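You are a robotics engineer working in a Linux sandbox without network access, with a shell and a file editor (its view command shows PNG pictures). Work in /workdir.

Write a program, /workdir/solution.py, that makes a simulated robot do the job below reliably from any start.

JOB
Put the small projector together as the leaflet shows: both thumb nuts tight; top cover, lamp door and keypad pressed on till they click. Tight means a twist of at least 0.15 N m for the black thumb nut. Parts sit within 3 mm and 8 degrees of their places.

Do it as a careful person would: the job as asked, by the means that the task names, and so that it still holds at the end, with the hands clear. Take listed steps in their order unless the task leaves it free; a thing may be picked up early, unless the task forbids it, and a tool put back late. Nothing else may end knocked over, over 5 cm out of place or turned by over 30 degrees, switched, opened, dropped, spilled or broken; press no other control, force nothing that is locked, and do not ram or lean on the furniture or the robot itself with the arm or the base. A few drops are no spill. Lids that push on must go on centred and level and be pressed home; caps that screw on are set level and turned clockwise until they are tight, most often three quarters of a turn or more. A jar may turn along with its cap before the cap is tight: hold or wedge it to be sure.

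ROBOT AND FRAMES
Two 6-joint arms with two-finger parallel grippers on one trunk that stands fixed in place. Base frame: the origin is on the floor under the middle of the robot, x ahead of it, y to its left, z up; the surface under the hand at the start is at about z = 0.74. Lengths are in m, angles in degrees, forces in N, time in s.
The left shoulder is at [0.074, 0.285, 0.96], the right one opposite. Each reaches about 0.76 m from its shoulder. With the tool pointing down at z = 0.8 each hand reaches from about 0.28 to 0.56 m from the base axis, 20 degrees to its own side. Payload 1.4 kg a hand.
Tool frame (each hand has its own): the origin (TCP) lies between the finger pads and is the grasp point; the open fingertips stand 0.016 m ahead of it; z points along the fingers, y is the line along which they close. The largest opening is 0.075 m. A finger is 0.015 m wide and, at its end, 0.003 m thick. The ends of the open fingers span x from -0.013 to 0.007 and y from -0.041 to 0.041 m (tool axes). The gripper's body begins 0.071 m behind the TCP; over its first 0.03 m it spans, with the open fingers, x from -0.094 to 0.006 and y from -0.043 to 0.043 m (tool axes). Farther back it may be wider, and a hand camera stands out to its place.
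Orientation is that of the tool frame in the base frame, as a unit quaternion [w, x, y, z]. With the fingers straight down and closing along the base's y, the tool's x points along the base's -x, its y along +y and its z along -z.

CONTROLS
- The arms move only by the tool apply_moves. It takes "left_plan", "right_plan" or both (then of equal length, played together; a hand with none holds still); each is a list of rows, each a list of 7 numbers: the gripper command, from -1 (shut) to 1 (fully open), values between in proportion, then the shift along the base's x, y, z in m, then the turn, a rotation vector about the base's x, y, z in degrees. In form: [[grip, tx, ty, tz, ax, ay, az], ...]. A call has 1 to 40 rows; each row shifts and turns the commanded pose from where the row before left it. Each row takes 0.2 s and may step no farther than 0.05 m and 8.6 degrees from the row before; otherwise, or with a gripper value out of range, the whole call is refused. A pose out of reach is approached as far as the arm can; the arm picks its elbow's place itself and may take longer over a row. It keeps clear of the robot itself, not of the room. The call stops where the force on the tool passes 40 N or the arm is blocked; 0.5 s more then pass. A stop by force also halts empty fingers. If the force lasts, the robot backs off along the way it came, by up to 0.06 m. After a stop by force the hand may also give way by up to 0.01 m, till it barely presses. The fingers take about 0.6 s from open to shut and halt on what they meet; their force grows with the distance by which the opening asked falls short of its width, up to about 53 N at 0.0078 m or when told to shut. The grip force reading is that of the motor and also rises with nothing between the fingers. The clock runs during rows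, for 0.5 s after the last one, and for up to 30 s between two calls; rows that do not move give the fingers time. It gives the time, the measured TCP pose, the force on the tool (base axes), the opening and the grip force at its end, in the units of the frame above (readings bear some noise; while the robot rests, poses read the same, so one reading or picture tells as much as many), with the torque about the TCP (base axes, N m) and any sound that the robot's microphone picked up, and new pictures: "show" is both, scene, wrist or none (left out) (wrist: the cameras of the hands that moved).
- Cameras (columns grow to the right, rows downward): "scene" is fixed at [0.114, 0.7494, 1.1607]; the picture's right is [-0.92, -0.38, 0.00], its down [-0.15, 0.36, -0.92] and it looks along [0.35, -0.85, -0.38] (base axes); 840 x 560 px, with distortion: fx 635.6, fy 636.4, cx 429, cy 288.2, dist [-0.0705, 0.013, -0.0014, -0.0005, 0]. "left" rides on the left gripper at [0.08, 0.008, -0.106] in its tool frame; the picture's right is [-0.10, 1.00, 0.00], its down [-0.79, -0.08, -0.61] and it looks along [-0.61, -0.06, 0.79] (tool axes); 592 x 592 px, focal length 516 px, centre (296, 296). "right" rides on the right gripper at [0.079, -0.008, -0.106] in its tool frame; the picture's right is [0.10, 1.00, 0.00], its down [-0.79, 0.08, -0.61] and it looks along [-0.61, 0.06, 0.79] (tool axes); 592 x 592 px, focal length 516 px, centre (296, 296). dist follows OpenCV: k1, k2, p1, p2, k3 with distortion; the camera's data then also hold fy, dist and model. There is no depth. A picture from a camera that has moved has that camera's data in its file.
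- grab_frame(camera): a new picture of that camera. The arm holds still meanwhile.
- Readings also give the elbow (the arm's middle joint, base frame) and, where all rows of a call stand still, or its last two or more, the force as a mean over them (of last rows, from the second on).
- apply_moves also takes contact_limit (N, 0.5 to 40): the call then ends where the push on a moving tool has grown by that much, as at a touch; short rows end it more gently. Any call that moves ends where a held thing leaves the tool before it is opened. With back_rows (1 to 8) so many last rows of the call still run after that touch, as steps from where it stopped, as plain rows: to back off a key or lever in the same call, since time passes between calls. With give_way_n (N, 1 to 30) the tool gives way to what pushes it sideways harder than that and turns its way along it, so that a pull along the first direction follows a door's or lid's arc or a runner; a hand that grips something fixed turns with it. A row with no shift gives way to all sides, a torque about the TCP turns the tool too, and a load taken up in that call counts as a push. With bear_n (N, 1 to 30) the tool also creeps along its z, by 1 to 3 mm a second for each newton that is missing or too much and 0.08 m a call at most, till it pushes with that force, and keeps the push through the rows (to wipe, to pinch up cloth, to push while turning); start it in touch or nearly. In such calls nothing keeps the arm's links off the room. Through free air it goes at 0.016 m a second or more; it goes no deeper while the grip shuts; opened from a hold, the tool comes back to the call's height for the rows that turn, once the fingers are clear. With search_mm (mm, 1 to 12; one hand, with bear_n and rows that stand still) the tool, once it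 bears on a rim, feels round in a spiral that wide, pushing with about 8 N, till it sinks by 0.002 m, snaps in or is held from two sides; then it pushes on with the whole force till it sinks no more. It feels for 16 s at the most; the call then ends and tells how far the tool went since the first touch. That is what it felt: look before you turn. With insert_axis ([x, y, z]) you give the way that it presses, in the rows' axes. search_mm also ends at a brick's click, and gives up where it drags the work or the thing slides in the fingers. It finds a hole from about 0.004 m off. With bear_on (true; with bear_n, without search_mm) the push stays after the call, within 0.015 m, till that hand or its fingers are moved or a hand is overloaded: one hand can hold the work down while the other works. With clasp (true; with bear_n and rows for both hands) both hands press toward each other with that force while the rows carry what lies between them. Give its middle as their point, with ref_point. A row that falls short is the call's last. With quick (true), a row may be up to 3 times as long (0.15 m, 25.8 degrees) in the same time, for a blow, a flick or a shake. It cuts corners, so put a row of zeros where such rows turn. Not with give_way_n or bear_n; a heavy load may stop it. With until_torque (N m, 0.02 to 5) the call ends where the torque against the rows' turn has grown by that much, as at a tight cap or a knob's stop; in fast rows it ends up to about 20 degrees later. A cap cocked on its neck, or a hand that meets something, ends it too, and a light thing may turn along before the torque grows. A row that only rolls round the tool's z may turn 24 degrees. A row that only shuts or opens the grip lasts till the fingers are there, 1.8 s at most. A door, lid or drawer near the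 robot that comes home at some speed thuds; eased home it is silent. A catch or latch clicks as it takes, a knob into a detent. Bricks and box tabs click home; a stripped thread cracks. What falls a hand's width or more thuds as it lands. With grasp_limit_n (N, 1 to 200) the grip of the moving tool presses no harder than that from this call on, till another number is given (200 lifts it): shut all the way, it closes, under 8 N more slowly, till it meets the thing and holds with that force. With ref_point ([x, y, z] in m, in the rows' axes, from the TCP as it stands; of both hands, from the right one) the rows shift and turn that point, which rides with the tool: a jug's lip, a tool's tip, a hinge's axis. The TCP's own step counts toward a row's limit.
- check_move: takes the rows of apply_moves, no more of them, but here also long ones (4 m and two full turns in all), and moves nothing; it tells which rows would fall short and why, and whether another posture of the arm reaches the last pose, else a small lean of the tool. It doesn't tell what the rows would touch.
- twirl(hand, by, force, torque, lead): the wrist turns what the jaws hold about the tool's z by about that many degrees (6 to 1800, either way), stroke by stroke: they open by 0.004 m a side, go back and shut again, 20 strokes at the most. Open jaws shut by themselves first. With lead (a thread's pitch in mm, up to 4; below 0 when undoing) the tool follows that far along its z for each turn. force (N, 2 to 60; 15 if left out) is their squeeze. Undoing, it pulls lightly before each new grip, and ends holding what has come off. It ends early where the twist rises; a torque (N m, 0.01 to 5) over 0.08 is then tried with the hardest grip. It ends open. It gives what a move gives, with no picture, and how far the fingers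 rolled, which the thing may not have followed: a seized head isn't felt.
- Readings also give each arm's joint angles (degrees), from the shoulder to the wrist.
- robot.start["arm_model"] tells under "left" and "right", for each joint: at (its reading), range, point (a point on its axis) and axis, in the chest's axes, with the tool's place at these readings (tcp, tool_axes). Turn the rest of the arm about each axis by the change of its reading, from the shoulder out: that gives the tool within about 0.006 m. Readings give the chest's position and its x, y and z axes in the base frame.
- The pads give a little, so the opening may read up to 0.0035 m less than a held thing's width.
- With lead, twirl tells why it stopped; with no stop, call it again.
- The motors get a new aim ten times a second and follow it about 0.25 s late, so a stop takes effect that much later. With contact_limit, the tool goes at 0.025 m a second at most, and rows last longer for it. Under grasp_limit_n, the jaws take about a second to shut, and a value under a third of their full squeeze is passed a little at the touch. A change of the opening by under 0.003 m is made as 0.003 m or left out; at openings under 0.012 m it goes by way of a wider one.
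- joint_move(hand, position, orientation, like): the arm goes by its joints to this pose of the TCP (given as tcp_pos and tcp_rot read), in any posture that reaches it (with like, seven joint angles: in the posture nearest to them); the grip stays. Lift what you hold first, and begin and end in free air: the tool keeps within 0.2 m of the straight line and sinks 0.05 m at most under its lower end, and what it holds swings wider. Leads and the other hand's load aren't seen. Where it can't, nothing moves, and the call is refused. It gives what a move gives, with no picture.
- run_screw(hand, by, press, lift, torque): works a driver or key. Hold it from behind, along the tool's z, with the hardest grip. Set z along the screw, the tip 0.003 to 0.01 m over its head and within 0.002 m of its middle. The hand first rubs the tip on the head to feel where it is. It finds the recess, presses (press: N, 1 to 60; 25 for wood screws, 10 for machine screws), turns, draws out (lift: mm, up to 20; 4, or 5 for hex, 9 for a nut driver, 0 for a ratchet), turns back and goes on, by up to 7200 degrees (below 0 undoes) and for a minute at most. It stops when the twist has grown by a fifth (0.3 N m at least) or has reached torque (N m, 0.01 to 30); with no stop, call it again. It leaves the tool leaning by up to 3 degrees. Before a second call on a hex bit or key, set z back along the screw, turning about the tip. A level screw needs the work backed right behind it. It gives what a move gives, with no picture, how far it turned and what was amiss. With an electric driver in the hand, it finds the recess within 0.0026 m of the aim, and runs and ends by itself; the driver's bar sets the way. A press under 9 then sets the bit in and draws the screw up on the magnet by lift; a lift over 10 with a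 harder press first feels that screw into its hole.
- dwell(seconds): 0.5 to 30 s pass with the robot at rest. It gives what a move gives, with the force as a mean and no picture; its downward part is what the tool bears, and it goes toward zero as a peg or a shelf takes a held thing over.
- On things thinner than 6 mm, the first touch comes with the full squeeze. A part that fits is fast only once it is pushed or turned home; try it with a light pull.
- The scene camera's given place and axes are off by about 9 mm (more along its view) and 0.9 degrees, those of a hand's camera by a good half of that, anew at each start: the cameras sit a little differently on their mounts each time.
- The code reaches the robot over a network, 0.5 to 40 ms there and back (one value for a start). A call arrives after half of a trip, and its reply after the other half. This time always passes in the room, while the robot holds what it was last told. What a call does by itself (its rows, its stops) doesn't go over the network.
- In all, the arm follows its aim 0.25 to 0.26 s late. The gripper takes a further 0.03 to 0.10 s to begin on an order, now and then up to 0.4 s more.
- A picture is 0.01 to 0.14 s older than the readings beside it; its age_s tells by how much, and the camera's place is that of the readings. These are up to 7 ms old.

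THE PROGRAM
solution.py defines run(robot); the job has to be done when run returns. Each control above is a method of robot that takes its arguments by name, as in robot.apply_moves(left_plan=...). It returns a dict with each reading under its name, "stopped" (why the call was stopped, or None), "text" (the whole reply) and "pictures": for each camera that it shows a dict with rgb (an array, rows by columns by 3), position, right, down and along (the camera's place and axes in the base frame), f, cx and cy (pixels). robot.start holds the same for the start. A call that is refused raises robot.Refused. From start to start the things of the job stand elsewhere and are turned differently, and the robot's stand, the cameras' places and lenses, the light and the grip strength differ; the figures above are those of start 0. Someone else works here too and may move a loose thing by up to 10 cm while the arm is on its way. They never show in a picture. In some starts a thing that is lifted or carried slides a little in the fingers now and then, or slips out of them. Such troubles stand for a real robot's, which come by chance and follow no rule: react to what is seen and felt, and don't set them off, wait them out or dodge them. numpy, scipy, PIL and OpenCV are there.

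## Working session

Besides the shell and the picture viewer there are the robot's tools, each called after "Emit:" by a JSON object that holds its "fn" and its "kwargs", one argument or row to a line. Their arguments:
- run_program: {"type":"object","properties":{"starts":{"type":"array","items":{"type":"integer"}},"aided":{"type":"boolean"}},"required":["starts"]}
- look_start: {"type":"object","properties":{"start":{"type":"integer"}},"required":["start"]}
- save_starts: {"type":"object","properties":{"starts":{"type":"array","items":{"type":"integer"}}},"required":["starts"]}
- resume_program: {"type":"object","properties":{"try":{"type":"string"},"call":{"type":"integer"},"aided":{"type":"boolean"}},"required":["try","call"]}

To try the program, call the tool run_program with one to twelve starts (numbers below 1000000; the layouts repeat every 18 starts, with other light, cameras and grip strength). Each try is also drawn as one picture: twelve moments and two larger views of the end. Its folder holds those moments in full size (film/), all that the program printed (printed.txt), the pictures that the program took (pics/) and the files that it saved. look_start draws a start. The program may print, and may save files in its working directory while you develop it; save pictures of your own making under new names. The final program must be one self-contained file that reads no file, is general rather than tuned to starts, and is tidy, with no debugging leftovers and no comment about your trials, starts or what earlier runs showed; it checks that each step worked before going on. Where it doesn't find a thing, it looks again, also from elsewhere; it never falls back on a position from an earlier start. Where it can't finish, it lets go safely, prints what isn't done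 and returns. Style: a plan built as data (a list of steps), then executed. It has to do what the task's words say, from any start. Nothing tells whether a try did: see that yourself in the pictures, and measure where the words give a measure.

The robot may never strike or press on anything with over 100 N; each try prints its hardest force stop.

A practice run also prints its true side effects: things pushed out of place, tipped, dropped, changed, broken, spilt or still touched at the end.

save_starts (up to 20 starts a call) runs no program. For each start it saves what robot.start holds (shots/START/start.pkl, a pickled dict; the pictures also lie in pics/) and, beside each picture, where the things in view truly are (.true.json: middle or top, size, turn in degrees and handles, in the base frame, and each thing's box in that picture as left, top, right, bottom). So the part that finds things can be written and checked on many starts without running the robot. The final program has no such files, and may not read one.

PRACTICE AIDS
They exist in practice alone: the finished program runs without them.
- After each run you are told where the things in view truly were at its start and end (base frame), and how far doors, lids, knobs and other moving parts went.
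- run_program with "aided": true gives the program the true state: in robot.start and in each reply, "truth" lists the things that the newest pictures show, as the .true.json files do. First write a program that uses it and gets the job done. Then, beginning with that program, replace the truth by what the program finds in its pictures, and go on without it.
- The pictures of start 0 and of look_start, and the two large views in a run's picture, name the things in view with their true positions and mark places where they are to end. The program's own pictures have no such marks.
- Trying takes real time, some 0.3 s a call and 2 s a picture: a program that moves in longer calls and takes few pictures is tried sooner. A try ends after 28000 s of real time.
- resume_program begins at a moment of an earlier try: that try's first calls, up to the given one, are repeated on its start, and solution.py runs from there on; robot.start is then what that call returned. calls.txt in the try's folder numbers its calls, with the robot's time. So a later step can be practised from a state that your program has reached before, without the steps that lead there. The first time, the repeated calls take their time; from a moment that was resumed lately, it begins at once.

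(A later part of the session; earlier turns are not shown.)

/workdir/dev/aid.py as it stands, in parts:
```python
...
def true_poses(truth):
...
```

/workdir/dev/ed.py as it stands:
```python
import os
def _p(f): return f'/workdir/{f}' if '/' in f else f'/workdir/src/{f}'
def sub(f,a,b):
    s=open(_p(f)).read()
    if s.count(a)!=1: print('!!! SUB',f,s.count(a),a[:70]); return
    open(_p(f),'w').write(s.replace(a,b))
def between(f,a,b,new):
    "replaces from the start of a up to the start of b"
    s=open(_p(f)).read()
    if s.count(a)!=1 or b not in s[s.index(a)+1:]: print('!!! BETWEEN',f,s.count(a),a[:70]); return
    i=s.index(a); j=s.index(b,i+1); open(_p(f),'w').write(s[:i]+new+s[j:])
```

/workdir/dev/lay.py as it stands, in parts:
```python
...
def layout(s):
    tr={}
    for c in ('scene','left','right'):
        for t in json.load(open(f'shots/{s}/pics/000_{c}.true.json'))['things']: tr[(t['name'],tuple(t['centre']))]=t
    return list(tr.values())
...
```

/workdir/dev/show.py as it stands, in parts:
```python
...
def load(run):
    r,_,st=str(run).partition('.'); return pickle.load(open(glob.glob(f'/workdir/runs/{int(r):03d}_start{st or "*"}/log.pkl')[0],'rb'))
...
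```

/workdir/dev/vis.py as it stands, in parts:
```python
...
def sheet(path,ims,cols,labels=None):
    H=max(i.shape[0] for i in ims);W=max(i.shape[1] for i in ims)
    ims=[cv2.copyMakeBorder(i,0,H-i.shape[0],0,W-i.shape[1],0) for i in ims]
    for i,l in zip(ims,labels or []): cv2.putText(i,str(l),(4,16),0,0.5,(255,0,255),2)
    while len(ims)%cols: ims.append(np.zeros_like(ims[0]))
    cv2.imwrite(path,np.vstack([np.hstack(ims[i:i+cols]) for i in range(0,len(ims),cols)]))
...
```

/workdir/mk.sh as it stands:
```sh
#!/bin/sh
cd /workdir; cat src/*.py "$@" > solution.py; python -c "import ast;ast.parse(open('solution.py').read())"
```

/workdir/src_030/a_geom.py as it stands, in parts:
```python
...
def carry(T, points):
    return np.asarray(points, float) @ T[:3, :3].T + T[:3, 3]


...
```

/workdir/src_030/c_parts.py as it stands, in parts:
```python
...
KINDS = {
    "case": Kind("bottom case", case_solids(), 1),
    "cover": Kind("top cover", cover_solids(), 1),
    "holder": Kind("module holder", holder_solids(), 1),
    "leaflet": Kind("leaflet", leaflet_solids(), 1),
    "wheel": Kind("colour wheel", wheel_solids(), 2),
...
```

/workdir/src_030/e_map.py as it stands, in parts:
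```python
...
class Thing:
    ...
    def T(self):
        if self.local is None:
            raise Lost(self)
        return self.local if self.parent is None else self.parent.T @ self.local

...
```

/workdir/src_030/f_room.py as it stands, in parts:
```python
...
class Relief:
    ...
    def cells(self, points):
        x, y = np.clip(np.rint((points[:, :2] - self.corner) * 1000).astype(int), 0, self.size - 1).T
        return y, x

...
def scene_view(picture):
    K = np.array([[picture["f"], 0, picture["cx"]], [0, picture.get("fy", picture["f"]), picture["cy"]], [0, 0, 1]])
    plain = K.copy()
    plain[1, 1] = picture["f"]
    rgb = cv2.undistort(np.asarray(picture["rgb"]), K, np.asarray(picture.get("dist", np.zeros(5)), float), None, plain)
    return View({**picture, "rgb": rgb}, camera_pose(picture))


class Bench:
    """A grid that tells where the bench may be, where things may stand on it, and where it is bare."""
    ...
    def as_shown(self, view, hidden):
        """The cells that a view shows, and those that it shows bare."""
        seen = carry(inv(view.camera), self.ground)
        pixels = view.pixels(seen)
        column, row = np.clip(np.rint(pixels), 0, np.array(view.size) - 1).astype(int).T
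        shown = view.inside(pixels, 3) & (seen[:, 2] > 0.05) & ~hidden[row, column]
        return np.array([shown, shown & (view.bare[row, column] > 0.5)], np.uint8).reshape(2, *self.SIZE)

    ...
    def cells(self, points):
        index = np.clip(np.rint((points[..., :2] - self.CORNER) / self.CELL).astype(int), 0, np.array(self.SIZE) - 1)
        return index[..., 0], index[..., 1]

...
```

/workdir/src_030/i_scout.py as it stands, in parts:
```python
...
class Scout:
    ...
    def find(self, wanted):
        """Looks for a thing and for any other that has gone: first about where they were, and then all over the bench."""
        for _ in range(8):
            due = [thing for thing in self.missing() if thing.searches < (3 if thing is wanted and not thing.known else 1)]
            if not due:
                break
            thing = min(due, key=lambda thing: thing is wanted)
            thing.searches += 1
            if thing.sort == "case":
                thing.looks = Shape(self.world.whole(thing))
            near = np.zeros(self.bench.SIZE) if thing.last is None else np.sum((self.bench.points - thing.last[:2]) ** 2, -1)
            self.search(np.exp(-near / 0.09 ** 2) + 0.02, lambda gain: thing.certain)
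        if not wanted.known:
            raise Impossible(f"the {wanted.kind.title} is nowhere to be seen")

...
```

```bash
cd /workdir && cat src/f_room.py; ls runs/030_start29 runs/030_start29/pics | head -30
```

```text
# ------------------------------------------------------------ room for the hand

FULL_OPENING = 0.075
MARGINS = (1, 2, 3, 4, 6, 9)
SQUEEZE_COST = {0: np.inf, 1: 7.0, 2: 2.2, 3: 0.9, 4: 0.4, 6: 0.15, 9: 0.0}
CAMERA_SPOT = np.array([0.08, 0.0, -0.106])


def hand_points():
    """Points on the fingers (y as of a shut hand) and on the rail and the camera, with room to spare."""
    sections = np.array(FINGER_SECTIONS)[::-1]
    finger = []
    for z in [*np.arange(16, -30, -3.0), *np.arange(-32, -65, -6.0)]:
        x0, x1, y0, y1 = (np.interp(z, sections[:, 0], column) for column in sections[:, 1:].T)
        step = 3.0 if z > -30 else 6.0
        finger += [(x, y1, z) for x in np.linspace(x0, x1, int((x1 - x0) / step) + 2)]
        finger += [(x, y, z) for x in (x0, x1) for y in np.linspace(y0, y1, int((y1 - y0) / step) + 2)[:-1]]
    rail = [(x, y, z) for x in range(-102, 23, 8) for y in range(-72, 73, 8) for z in (-56, -90) if z == -56 or x > 10]
    camera = np.mgrid[-12:13:8, -28:29:8, -22:3:8].reshape(3, -1).T @ ry(-37.7).T + CAMERA_SPOT * 1000
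    return np.array(finger) / 1000, np.vstack([rail, camera]) / 1000


FINGER_POINTS, BODY_POINTS = hand_points()


def gripper_points(opening):
    finger = FINGER_POINTS + (0, opening / 2, 0)
    return np.vstack([finger, finger * (1, -1, 1), BODY_POINTS])


def box_points(shape, step=0.02):
    """Points throughout the box round a shape."""
    lines = [np.linspace(a, b, int((b - a) / step) + 2) for a, b in zip(shape.low, shape.high)]
    return np.stack(np.meshgrid(*lines), -1).reshape(-1, 3)


class Relief:
    """The heights of a scene in cells of 1 mm, widened by each of the margins and, for travel, by more."""

    def __init__(self, scene, ground=BENCH):
        tops = []
        for shape, T in scene:
            tops += np.split(carry(T, shape.corners), shape.starts[1:])
        everything = np.vstack(tops + [[(0.4, 0, 0)]] * (not tops))[:, :2]
        self.corner = everything.min(0) - 0.03
        self.size = np.ceil((everything.max(0) + 0.03 - self.corner) * 1000).astype(int)
        heights = np.full(self.size[::-1], ground, np.float32)
        for top in sorted(tops, key=lambda top: top[:, 2].max()):
            outline = cv2.convexHull(np.rint((top[:, :2] - self.corner) * 16000).astype(np.int32))
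            cv2.fillConvexPoly(heights, outline, float(top[:, 2].max()), shift=4)
        self.layers = []
        for margin in range(1, MARGINS[-1] + 1):
            if margin in MARGINS:
                self.layers.append(heights)
            heights = cv2.dilate(heights, cv2.getStructuringElement(cv2.MORPH_CROSS if margin % 2 else cv2.MORPH_RECT, (3, 3)))
        self.wide, self.top = cv2.dilate(heights, np.ones((25, 25), np.uint8)), float(heights.max())

    def cells(self, points):
        x, y = np.clip(np.rint((points[:, :2] - self.corner) * 1000).astype(int), 0, self.size - 1).T
        return y, x

    def clearance(self, points):
        """About how many mm the points keep from the scene, also while they rise straight up."""
        points = points[points[:, 2] < self.top + 0.003]
        cells, passed = self.cells(points), 0
        for margin, layer in zip(MARGINS, self.layers):
            if np.any(points[:, 2] < layer[cells] + min(margin, 6) * 0.00025):
                break
            passed = margin
        return passed

    def rise(self, points):
        """How far the points must rise to be above all that is near them."""
        return float(np.max(self.wide[self.cells(points)] - points[:, 2]))


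def scene_view(picture):
    K = np.array([[picture["f"], 0, picture["cx"]], [0, picture.get("fy", picture["f"]), picture["cy"]], [0, 0, 1]])
    plain = K.copy()
    plain[1, 1] = picture["f"]
    rgb = cv2.undistort(np.asarray(picture["rgb"]), K, np.asarray(picture.get("dist", np.zeros(5)), float), None, plain)
    return View({**picture, "rgb": rgb}, camera_pose(picture))


class Bench:
    """A grid that tells where the bench may be, where things may stand on it, and where it is bare."""

    CELL, CORNER, SIZE = 0.004, np.array([0.16, -0.72]), (200, 360)
    COARSE = np.s_[3:180:6, 15:-15:6]

    def __init__(self, overview):
        self.points = self.CORNER + np.moveaxis(np.indices(self.SIZE), 0, -1) * self.CELL
        self.ground = np.dstack([self.points, np.full(self.SIZE, BENCH)]).reshape(-1, 3)
        self.places = self.ground.reshape(*self.SIZE, 3)[self.COARSE].reshape(-1, 3) + (0, 0, 0.01)
        self.votes = np.zeros((2, *self.SIZE))
        shown, bare = self.as_shown(overview, np.zeros(overview.size[::-1], bool))
        _, parts, stats, _ = cv2.connectedComponentsWithStats(cv2.morphologyEx(bare, cv2.MORPH_OPEN, disc(2)))
        top = cv2.findNonZero((parts == 1 + stats[1:, 4].argmax()).astype(np.uint8))
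        self.top = cv2.fillConvexPoly(np.zeros(self.SIZE, np.uint8), cv2.boxPoints(cv2.minAreaRect(top)).astype(np.int32), 1)
        taken = cv2.morphologyEx(cv2.erode(self.top, disc(3)) & shown & (1 - bare), cv2.MORPH_OPEN, disc(1))
        first_row = top[..., 1].min()
        self.top[first_row:] |= 1 - shown[first_row:]
        self.possible = cv2.dilate(self.top, disc(10))
        self.possible[0] = 0
        self.promise = np.maximum(cv2.dilate(taken, disc(6)), 0.2 * cv2.dilate(self.top, disc(4)))

    def as_shown(self, view, hidden):
        """The cells that a view shows, and those that it shows bare."""
        seen = carry(inv(view.camera), self.ground)
        pixels = view.pixels(seen)
        column, row = np.clip(np.rint(pixels), 0, np.array(view.size) - 1).astype(int).T
        shown = view.inside(pixels, 3) & (seen[:, 2] > 0.05) & ~hidden[row, column]
        return np.array([shown, shown & (view.bare[row, column] > 0.5)], np.uint8).reshape(2, *self.SIZE)

    def note(self, view, scene):
        self.votes += self.as_shown(view, view.hidden | view.cover(scene, 8))

    def is_free(self, spot, views, scene):
        """Whether the views show nothing but the scene on these cells; notes what else they show."""
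        odd = np.zeros(self.SIZE, np.uint8)
        for view in views:
            shown, bare = self.as_shown(view, view.hidden | view.cover(scene, 10))
            odd |= cv2.morphologyEx(shown - bare, cv2.MORPH_OPEN, disc(1)) & spot
        if odd.sum() > 10:
            self.block(cv2.dilate(odd, disc(4)))
        return odd.sum() <= 10

    def block(self, cells):
        self.votes[0] += 50 * cells

    def cells(self, points):
        index = np.clip(np.rint((points[..., :2] - self.CORNER) / self.CELL).astype(int), 0, np.array(self.SIZE) - 1)
        return index[..., 0], index[..., 1]

    def covered(self, scene):
        grid = np.zeros(self.SIZE, np.uint8)
        for shape, T in scene:
            x, y = self.cells(carry(T, shape.corners))
            cv2.fillConvexPoly(grid, cv2.convexHull(np.c_[y, x].astype(np.int32)), 1)
        return grid

    def leaflet_pose(self, scene):
        """The leaflet's foot is where a wide stretch that is not bare begins behind the things."""
        taken = np.sign(self.votes[0] - 2 * self.votes[1]) * cv2.erode(self.top, disc(8))
        taken = np.where(self.covered(scene), -1, taken).astype(np.float32)
        offsets, best = np.moveaxis(np.mgrid[-35:36, -65:66], 0, -1) * self.CELL, []
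        for yaw in range(-15, 16, 3):
            x, y = np.moveaxis(offsets @ rz(yaw)[:2, :2], -1, 0)
            pattern = (np.abs(y) < 0.22) * (x > -0.02) * (x < 0.06) * np.sign(x)
            scores = cv2.filter2D(taken, -1, pattern.astype(np.float32), borderType=cv2.BORDER_CONSTANT)
            scores[self.points[..., 0] < 0.5] = -np.inf
            best.append((scores.max(), flat(*self.points.reshape(-1, 2)[scores.argmax()], BENCH, yaw)))
        return max(best, key=lambda item: item[0])[1]

    def room(self, scene=()):
        """For each cell, how far it is from the bench's edge and from these things."""
        bare = (self.votes[1] > 0.55 * self.votes[0]).astype(np.uint8)
        bare = np.where(self.votes[0] > 0, cv2.morphologyEx(bare, cv2.MORPH_CLOSE, disc(1)), cv2.morphologyEx(bare, cv2.MORPH_CLOSE, disc(12)))
        return cv2.distanceTransform(np.pad(bare & (1 - self.covered(scene)), 1), cv2.DIST_L2, 5)[1:-1, 1:-1] * self.CELL
runs/030_start29:
calls.txt
film
film.png
log.pkl
moves.pkl
pics
printed.txt
solution.py
state1.pkl
state2.pkl
state3.pkl
trace.txt

runs/030_start29/pics:
000_left.json
000_left.png
000_right.json
000_right.png
000_scene.json
000_scene.png
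006_left.json
006_left.png
007_right.json
007_right.png
011_right.json
011_right.png
015_right.json
015_right.png
019_right.json
```

Emit:
{"fn": "save_starts", "kwargs": {
  "starts": [29,31,33,44]
}}

```text
shots/29: start.pkl, pics/000_scene.true.json, pics/000_right.true.json, pics/000_left.true.json
shots/31: start.pkl, pics/000_scene.true.json, pics/000_right.true.json, pics/000_left.true.json
shots/33: start.pkl, pics/000_scene.true.json, pics/000_right.true.json, pics/000_left.true.json
shots/44: start.pkl, pics/000_scene.true.json, pics/000_right.true.json, pics/000_left.true.json
```

```bash
cd /workdir && cat dev/all.py; grep -n "def bare" -A28 src/d_fit.py | head -60; cat > dev/bm.py <<'E'
exec(open('dev/all.py').read())
import pickle,sys
rows=[]
for s in sys.argv[1:]:
    v=scene_view(pickle.load(open(f'shots/{s}/start.pkl','rb'))['pictures']['scene']); b=Bench(v)
    shown,bare=b.as_shown(v,np.zeros(v.size[::-1],bool))
    g=np.dstack([bare*255,b.top*160,shown*100]).astype(np.uint8)[::-1,::-1]
    p=np.dstack([b.promise*255,b.possible*80,0*shown]).astype(np.uint8)[::-1,::-1]
    im=np.clip(v.raw,0,255).astype(np.uint8); bb=(v.bare*255).astype(np.uint8)
    rows.append(np.hstack([cv2.resize(im,(600,400)),cv2.resize(np.dstack([bb]*3),(600,400)),np.vstack([g,p])]))
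cv2.imwrite('v/s.jpg',np.vstack(rows)[...,::-1])
E
python dev/bm.py 29 11
```

```text
import glob
for f in sorted(glob.glob('/workdir/src/*.py'))+['/workdir/dev/vis.py']: exec(compile(open(f).read(),f,'exec'))
def quat_R(q): return Rotation.from_quat([q[1],q[2],q[3],q[0]]).as_matrix()
81:    def bare(self):
82-        """For each pixel, how much it looks like the bench, in the light or in a shadow."""
83-        r, g, b = np.log(cv2.GaussianBlur(self.rgb, (0, 0), 1.2) / TABLE_COLOUR + 0.01).transpose(2, 0, 1)
84-        off = ((r - g) / 0.15) ** 2 + ((b - g) / 0.11) ** 2 + ((g + 0.2) / 0.6) ** 4
85-        return (1 / (1 + off ** 3)).astype(np.float32)
86-
87-    def without_colours(self):
88-        lean = copy.copy(self)
89-        lean.raw = lean.rgb = lean.opponent = None
90-        return lean
91-
92-    def draw(self, pixels, scene):
93-        """Depth, scene index, face and colour that the scene shows at these pixels."""
94-        rays = (pixels - self.centre) / self.f
95-        depth, thing, face = np.full(len(rays), 9.0), np.full(len(rays), -1), np.full(len(rays), -1)
96-        colour = np.tile(TABLE_COLOUR * 0.88, (len(rays), 1))
97-        back = inv(self.camera)
98-        for index, (shape, T) in enumerate(scene):
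99-            faces = shape.cast(back @ T, rays, depth)
100-            hit = faces >= 0
101-            thing[hit], face[hit] = index, faces[hit]
102-            colour[hit] = lit(shape, T, faces[hit], rays[hit], self.camera)
103-        return depth, thing, face, colour
104-
105-
106-SWELL = 0.6
107-
108-
109-class Outline:
```

View /workdir/v/s.jpg

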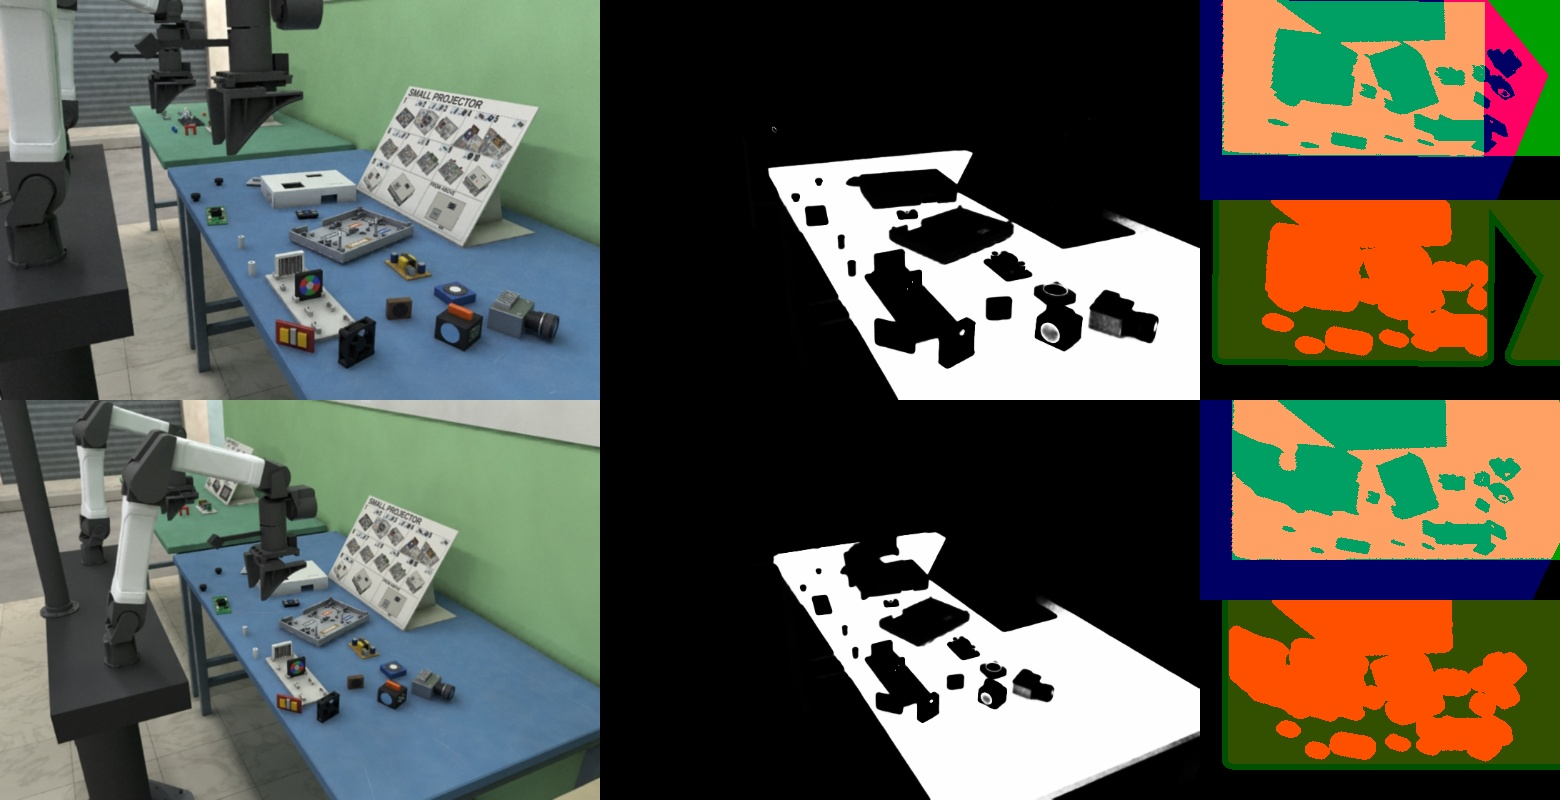

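Emit:
{"fn": "save_starts", "kwargs": {
  "starts": [200,201,202,203,204,205,206,207,208,209,210,211,212,213,214,215,216,217,218,219]
}}

```text
shots/200: start.pkl, pics/000_scene.true.json, pics/000_right.true.json, pics/000_left.true.json
shots/201: start.pkl, pics/000_scene.true.json, pics/000_right.true.json, pics/000_left.true.json
shots/202: start.pkl, pics/000_scene.true.json, pics/000_right.true.json, pics/000_left.true.json
shots/203: start.pkl, pics/000_scene.true.json, pics/000_right.true.json, pics/000_left.true.json
shots/204: start.pkl, pics/000_scene.true.json, pics/000_right.true.json, pics/000_left.true.json
shots/205: start.pkl, pics/000_scene.true.json, pics/000_right.true.json, pics/000_left.true.json
shots/206: start.pkl, pics/000_scene.true.json, pics/000_right.true.json, pics/000_left.true.json
shots/207: start.pkl, pics/000_scene.true.json, pics/000_right.true.json, pics/000_left.true.json
shots/208: start.pkl, pics/000_scene.true.json, pics/000_right.true.json, pics/000_left.true.json
shots/209: start.pkl, pics/000_scene.true.json, pics/000_right.true.json, pics/000_left.true.json
shots/210: start.pkl, pics/000_scene.true.json, pics/000_right.true.json, pics/000_left.true.json
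shots/211: start.pkl, pics/000_scene.true.json, pics/000_right.true.json, pics/000_left.true.json
shots/212: start.pkl, pics/000_scene.true.json, pics/000_right.true.json, pics/000_left.true.json
shots/213: start.pkl, pics/000_scene.true.json, pics/000_right.true.json, pics/000_left.true.json
shots/214: start.pkl, pics/000_scene.true.json, pics/000_right.true.json, pics/000_left.true.json
shots/215: start.pkl, pics/000_scene.true.json, pics/000_right.true.json, pics/000_left.true.json
shots/216: start.pkl, pics/000_scene.true.json, pics/000_right.true.json, pics/000_left.true.json
shots/217: start.pkl, pics/000_scene.true.json, pics/000_right.true.json, pics/000_left.true.json
shots/218: start.pkl, pics/000_scene.true.json, pics/000_right.true.json, pics/000_left.true.json
shots/219: start.pkl, pics/000_scene.true.json, pics/000_right.true.json, pics/000_left.true.json
```

Emit:
{"fn": "save_starts", "kwargs": {
  "starts": [220,221,222,223,224,225,226,227,228,229,230,231,232,233,234,235,236,237,238,239]
}}

```text
shots/220: start.pkl, pics/000_scene.true.json, pics/000_right.true.json, pics/000_left.true.json
shots/221: start.pkl, pics/000_scene.true.json, pics/000_right.true.json, pics/000_left.true.json
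shots/222: start.pkl, pics/000_scene.true.json, pics/000_right.true.json, pics/000_left.true.json
shots/223: start.pkl, pics/000_scene.true.json, pics/000_right.true.json, pics/000_left.true.json
shots/224: start.pkl, pics/000_scene.true.json, pics/000_right.true.json, pics/000_left.true.json
shots/225: start.pkl, pics/000_scene.true.json, pics/000_right.true.json, pics/000_left.true.json
shots/226: start.pkl, pics/000_scene.true.json, pics/000_right.true.json, pics/000_left.true.json
shots/227: start.pkl, pics/000_scene.true.json, pics/000_right.true.json, pics/000_left.true.json
shots/228: start.pkl, pics/000_scene.true.json, pics/000_right.true.json, pics/000_left.true.json
shots/229: start.pkl, pics/000_scene.true.json, pics/000_right.true.json, pics/000_left.true.json
shots/230: start.pkl, pics/000_scene.true.json, pics/000_right.true.json, pics/000_left.true.json
shots/231: start.pkl, pics/000_scene.true.json, pics/000_right.true.json, pics/000_left.true.json
shots/232: start.pkl, pics/000_scene.true.json, pics/000_right.true.json, pics/000_left.true.json
shots/233: start.pkl, pics/000_scene.true.json, pics/000_right.true.json, pics/000_left.true.json
shots/234: start.pkl, pics/000_scene.true.json, pics/000_right.true.json, pics/000_left.true.json
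shots/235: start.pkl, pics/000_scene.true.json, pics/000_right.true.json, pics/000_left.true.json
shots/236: start.pkl, pics/000_scene.true.json, pics/000_right.true.json, pics/000_left.true.json
shots/237: start.pkl, pics/000_scene.true.json, pics/000_right.true.json, pics/000_left.true.json
shots/238: start.pkl, pics/000_scene.true.json, pics/000_right.true.json, pics/000_left.true.json
shots/239: start.pkl, pics/000_scene.true.json, pics/000_right.true.json, pics/000_left.true.json
```

```bash
cd /workdir && cat dev/lay.py | head -40; sed -n 1,80p src/d_fit.py
```

```text
exec(open('dev/all.py').read()); exec(open('dev/aid.py').read())
import json
def layout(s):
    tr={}
    for c in ('scene','left','right'):
        for t in json.load(open(f'shots/{s}/pics/000_{c}.true.json'))['things']: tr[(t['name'],tuple(t['centre']))]=t
    return list(tr.values())
if __name__=='__main__':
    ims=[]
    for s in range(18):
        k=330; im=np.full((int(.72*k),int(1.4*k),3),255,np.uint8)
        px=lambda p:(int((0.7-p[1])*k),int((0.86-p[0])*k))
        for side in(1,-1):
            for r,c in((.49,(0,160,0)),(.57,(0,200,200)),(.675,(0,0,255))): cv2.circle(im,px((.06,.3*side)),int(r*k),c,1,cv2.LINE_AA)
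        for n,T in true_poses(layout(s)).items():
            sh=KINDS[n.split()[0]].shape
            hull=cv2.convexHull(np.array([px(p) for p in carry(T,sh.corners)]))
            cv2.fillConvexPoly(im,hull,{'case':(120,120,120),'cover':(220,200,200),'holder':(200,220,200)}.get(n,(200,100,0))) if n!='holder' else cv2.polylines(im,[hull],True,(0,0,0))
            cv2.putText(im,n[:2],px(T[:3,3]),0,.35,(0,0,0))
        cv2.rectangle(im,(0,0),im.shape[1::-1],(0,0,0)); ims.append(im)
    sheet('v/lay.png',ims,4,list(range(18)))

# ------------------------------------------------- fitting models to pictures

BENCH = 0.74
TABLE_COLOUR = np.array([92.0, 125.0, 166.0])
SIDE_LIGHT = np.array([0.58, 0.6, 0.64])
TO_OPPONENT = np.array([[1 / 3, 1 / 3, 1 / 3], [1.0, -1.0, 0.0], [0.0, -1.0, 1.0]]).T


def disc(radius):
    return cv2.getStructuringElement(cv2.MORPH_ELLIPSE, (2 * radius + 1, 2 * radius + 1))


def lit(shape, T, faces, rays, camera):
    """Colours of the faces that a camera's rays meet: brighter the more they face up, and glossy at a glancing look."""
    normals, ways = shape.normals[faces] @ T[:3, :3].T, np.c_[rays, np.ones(len(rays))] @ camera[:3, :3].T
    gloss = 70 * (1 - np.abs(np.sum(normals * ways, 1)) / np.linalg.norm(ways, axis=1)) ** 5
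    return shape.colours[faces] * (SIDE_LIGHT + (1 - SIDE_LIGHT) * np.clip(normals[:, 2:], -0.5, 1)) + gloss[:, None]


class View:
    """A hand camera's picture, with the camera's pose and the fingers that hide part of it."""

    def __init__(self, picture, camera, fingers=(), gain=None):
        self.f, self.centre = picture["f"], np.array([picture["cx"], picture["cy"]]) - 0.5
        self.camera, self.fingers = camera, list(fingers)
        self.raw = cv2.GaussianBlur(np.asarray(picture["rgb"], np.float32), (0, 0), 0.7)
        self.size = self.raw.shape[1::-1]
        self.gain = self.balance(np.ones(3) if gain is None else gain)
        self.rgb = (self.raw * self.gain).astype(np.float32)
        self.opponent = (self.rgb @ TO_OPPONENT).astype(np.float32)

    def balance(self, otherwise):
        """Gains that give the bench its usual colour."""
        pixels = self.raw[::4, ::4].reshape(-1, 3) + 1
        r, g, b = pixels.T
        bench = (g > 45) & (r < 0.87 * g) & (r > 0.45 * g) & (b > 1.1 * g) & (b < 1.6 * g)
        if bench.sum() < 400:
            return otherwise
        shades = pixels[bench]
        brighter = shades[:, 1] >= np.percentile(shades[:, 1], 25)
        return TABLE_COLOUR / np.median(shades[brighter], 0)

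    def pixels(self, points):
        """Pixels of points given in the camera's frame."""
        return points[:, :2] / np.maximum(points[:, 2:], 1e-3) * self.f + self.centre

    def project(self, points):
        return self.pixels(carry(inv(self.camera), np.atleast_2d(points)))

    def on_level(self, pixels, z):
        ways = np.c_[(np.atleast_2d(pixels) - self.centre) / self.f, np.ones(len(np.atleast_2d(pixels)))]
        ways = ways @ self.camera[:3, :3].T
        reach = (z - self.camera[2, 3]) / np.minimum(ways[:, 2], -0.05)
        return self.camera[:3, 3] + ways * reach[:, None]

    def inside(self, pixels, margin=0.0):
        return np.all((pixels >= margin) & (pixels <= np.array(self.size) - 1 - margin), 1)

    def sample(self, image, pixels):
        grid = pixels.astype(np.float32)
        return cv2.remap(image, grid[..., 0], grid[..., 1], cv2.INTER_LINEAR, borderMode=cv2.BORDER_REPLICATE)

    def cover(self, scene, margin=0):
        """A mask of the pixels that a scene covers."""
        mask = np.zeros(self.size[::-1], np.uint8)
        for shape, T in scene:
            spots = np.clip(self.project(carry(T, shape.corners)), -4000, 4000).astype(np.int32)
            for corners in np.split(spots, shape.starts[1:]):
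                cv2.fillConvexPoly(mask, cv2.convexHull(corners), 1)
        return cv2.dilate(mask, disc(margin)) > 0

    def hidden(self):
        """The pixels that the hand takes up."""
        mask = self.cover(self.fingers, 6)
        mask[int(0.8 * len(mask)):] = True
        return mask
```

```bash
cd /workdir && python - <<'E'
exec(open('dev/ed.py').read())
sub('f_room.py',"top = cv2.findNonZero((parts == 1 + stats[1:, 4].argmax()).astype(np.uint8))","top = cv2.findNonZero((parts * (stats[parts, 4] > 0.02 * stats[1:, 4].max()) > 0).astype(np.uint8))")
E
cat > dev/bchk.py <<'E'
exec(open('dev/lay.py').read().split("if __name__")[0])
import pickle,os
ims=[];names=[]
for s in sorted(map(int,os.listdir('shots'))):
    v=scene_view(pickle.load(open(f'shots/{s}/start.pkl','rb'))['pictures']['scene']); b=Bench(v)
    P=true_poses(layout(s%18)); d=cv2.distanceTransform(b.possible,cv2.DIST_L2,5)*4
    m={n:d[b.cells(carry(T,KINDS[n.split()[0]].shape.corners))].min() for n,T in P.items()}
    pr={n:b.promise[b.cells(T[:3,3])] for n,T in P.items()}
    n=min(m,key=m.get); low=[n for n in pr if pr[n]<1]
    if m[n]<45 or low: print(s,n,round(m[n]),low)
    shown,bare=b.as_shown(v,np.zeros(v.size[::-1],bool))
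    if s>19: ims.append(np.ascontiguousarray(np.dstack([bare*255,b.top*160,shown*100]).astype(np.uint8)[::-1,::-1][::2,::2])); names.append(s)
sheet('v/s.png',ims,8,names)
E
python dev/bchk.py
```

```text
3 ballast 92 ['nut 2']
4 speaker 84 ['nut 2']
6 nut 1 40 []
9 blower 80 ['lamp', 'spacer 1']
13 holder 56 ['spacer 1', 'nut 2']
29 ballast 48 ['nut 1', 'nut 2']
32 speaker 64 ['blower', 'speaker', 'spacer 2', 'nut 1']
100 fan 80 ['mains']
200 lamp 84 ['fan', 'ballast', 'blower', 'spacer 1', 'nut 1']
214 speaker 72 ['speaker']
217 nut 2 84 ['spacer 2']
220 speaker 60 ['ballast', 'nut 2']
224 nut 2 108 ['ballast', 'nut 1', 'nut 2']
228 nut 2 64 ['fan', 'ballast', 'blower', 'mains', 'speaker', 'spacer 2', 'nut 1', 'nut 2']
229 holder 56 ['fan', 'lamp', 'filter', 'speaker', 'spacer 2']
238 speaker 56 ['nut 2']
```

View /workdir/v/s.png

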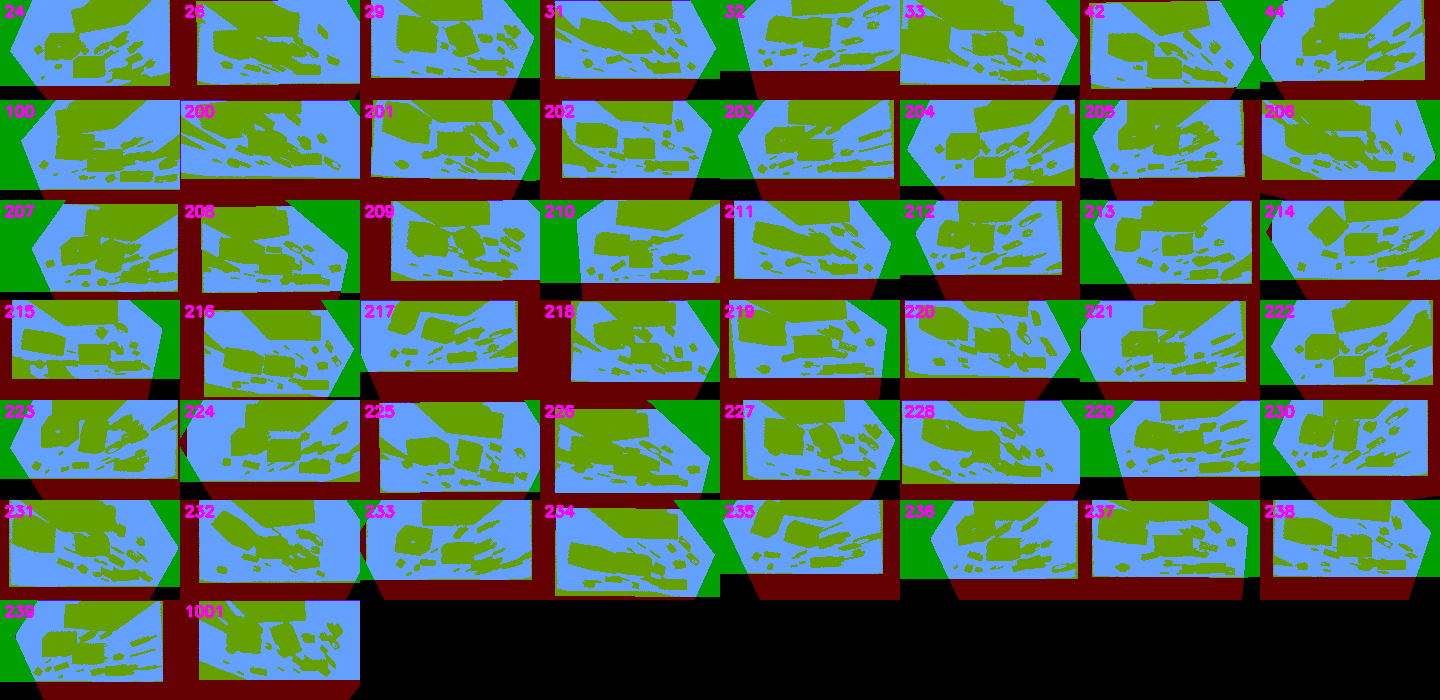

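```bash
cd /workdir && python - <<'E'
exec(open('dev/ed.py').read())
sub('i_scout.py',"""            thing.searches += 1
""","""            thing.searches += 1
            if thing.searches > 1:
                self.bench.possible = cv2.dilate(self.bench.possible, np.ones((1, 51), np.uint8))
""")
E
for s in 44 31 33; do echo == $s; grep -B7 -A8 "TROUBLE" runs/030_start$s/trace.txt | cut -c1-200 | head -60; done
```

```text
== 44
 371.6     see#46 blower 0.74/487 d0.8,0.1
 378.4     settled [-2.  -1.6 -1.1 -0.2  0.4  0.1] 7s
 379.3     descended [-0.2 -0.2 -0.4 -0.  -0.3  0.1]
 380.5     closed 45.4 27.2
 381.4     see#47 blower 0.64/395 d0.8,0.7
 381.4   SET blower [ 544. -240.] -165 lean 0
 384.5       ! apply_moves {} {'stopped': 'stopped in row 7 (right hand): the held thing left the tool; the commanded pose is now the measured one'}
 384.5   TROUBLE stopped in row 7 (right hand): the held thing left the tool; the commanded pose is now the measured one
 384.5   RECOVER None
 385.5   TROUBLE the blower is not where it was
 385.5   RECOVER blower
 385.5   FORGET blower
 388.7   FIND case ['blower']
 392.1     scan#48 right mains:1.7 blower:2.6 ballast:1.5 optics:1.9 case:2.4 holder:2.0 | missing 0
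 392.1   PICK blower right at [ 633.7 -212. ] tilt 32 w 46 
 397.1     see#49 blower 0.85/502 d1.3,0.1
 400.4     settled [ 0.2 -0.1  0.1  0.2  0.2  0.1] 3s
 401.3     descended [0.9 0.3 0.5 0.2 0.2 0.1]
== 31
 206.7     see#29 optics 0.61/675 d1.0,0.2 | mains 0.87/555 d0.7,0.2 | lamp 0.95/645 d0.6,0.2 | fan 0.98/61 d0.3,0.1
 210.2     settled [ 0.9 -0.1  0.7  0.2 -0.1  0.1] 4s
 211.2     descended [-0.6  0.3 -0.7  0.1  0.1 -0. ]
 212.5     closed 21.6 27.8
 213.3     see#30 optics 0.58/689 d1.5,0.9 | mains 0.81/656 d2.2,0.2 | lamp 0.93/439 d0.2,0.1 | fan 0.96/27 d0.2,0.0 | ballast 0.98/408 d0.0,0.1
 213.3   INSERT optics right tilt 18
 215.1       ! apply_moves {} {'stopped': 'stopped in row 4 (right hand): the held thing left the tool; the commanded pose is now the measured one'}
 215.1   TROUBLE stopped in row 4 (right hand): the held thing left the tool; the commanded pose is now the measured one
 215.1   RECOVER None
 215.1   FORGET optics
 219.2   FIND case ['optics']
 223.3     scan#31 right filter:2.7 fan:1.7 mains:1.7 optics:1.8 nut 1:1.9 case:2.5 blower:2.6 cover:2.7 lamp:2.0 ballast:1.5 keypad:2.4 holder:2.6 | missing 0
 223.3   PICK optics right at [ 547.1 -232.7] tilt 10 w 24 
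 229.5     see#32 optics 0.73/665 d1.0,0.2 | mains 0.92/316 d0.7,0.1 | lamp 0.97/581 d0.1,0.0 | fan 1.00/104 d0.3,0.1
 236.3     settled [ 1.2 -0.9  1.8 -0.  -0.3 -0.2] 7s
 238.0     descended [-1.7  0.2  0.6  0.   0.1 -0.2]
== 33
 124.1 STEP 1 set the bottom case where the hands can work in it call 65
 124.1   PICK ballast right at [ 468.1 -463.6] tilt 10 w 56 
 133.2     see#18 fan 0.83/235 d1.7,0.1 | ballast 0.89/535 d1.7,0.2 | blower 0.95/237 d0.8,0.2
 139.7     settled [-0.6  2.4 -2.1 -0.   0.   0.1] 6s
 140.8     descended [ 0.9  1.3  0.6 -0.1 -0.1 -0. ]
 142.1     closed 55.5 26.9
 144.9       ! apply_moves {} {'stopped': 'stopped in row 4 (right hand): the held thing left the tool; the commanded pose is now the measured one'}
 144.9   TROUBLE stopped in row 4 (right hand): the held thing left the tool; the commanded pose is now the measured one
 144.9   RECOVER None
 145.8   TROUBLE the ballast card is not where it was
 145.8   RECOVER ballast
 145.8   FORGET ballast
 148.7   FIND case ['ballast']
 151.6     scan#19 right blower:2.4 holder:2.0 lamp:2.0 ballast:1.7 optics:1.9 fan:1.7 | missing 0
 151.6   PICK ballast right at [ 469.5 -460.3] tilt 0 w 56 
 155.6     see#20 fan 0.89/299 d1.0,0.2 | ballast 0.97/499 d1.0,0.1 | blower 0.98/167 d0.5,0.1
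 160.4     settled [ 0.8 -0.2  2.1  0.1 -0.4  0.1] 5s
 161.5     descended [ 0.9  1.5  1.4  0.2 -0.1  0.1]
```

```bash
cd /workdir; ./mk.sh dev/trace.py; rm -rf src_023 src_028 src_030; cp -r src src_031
```

```text
(no output)
```

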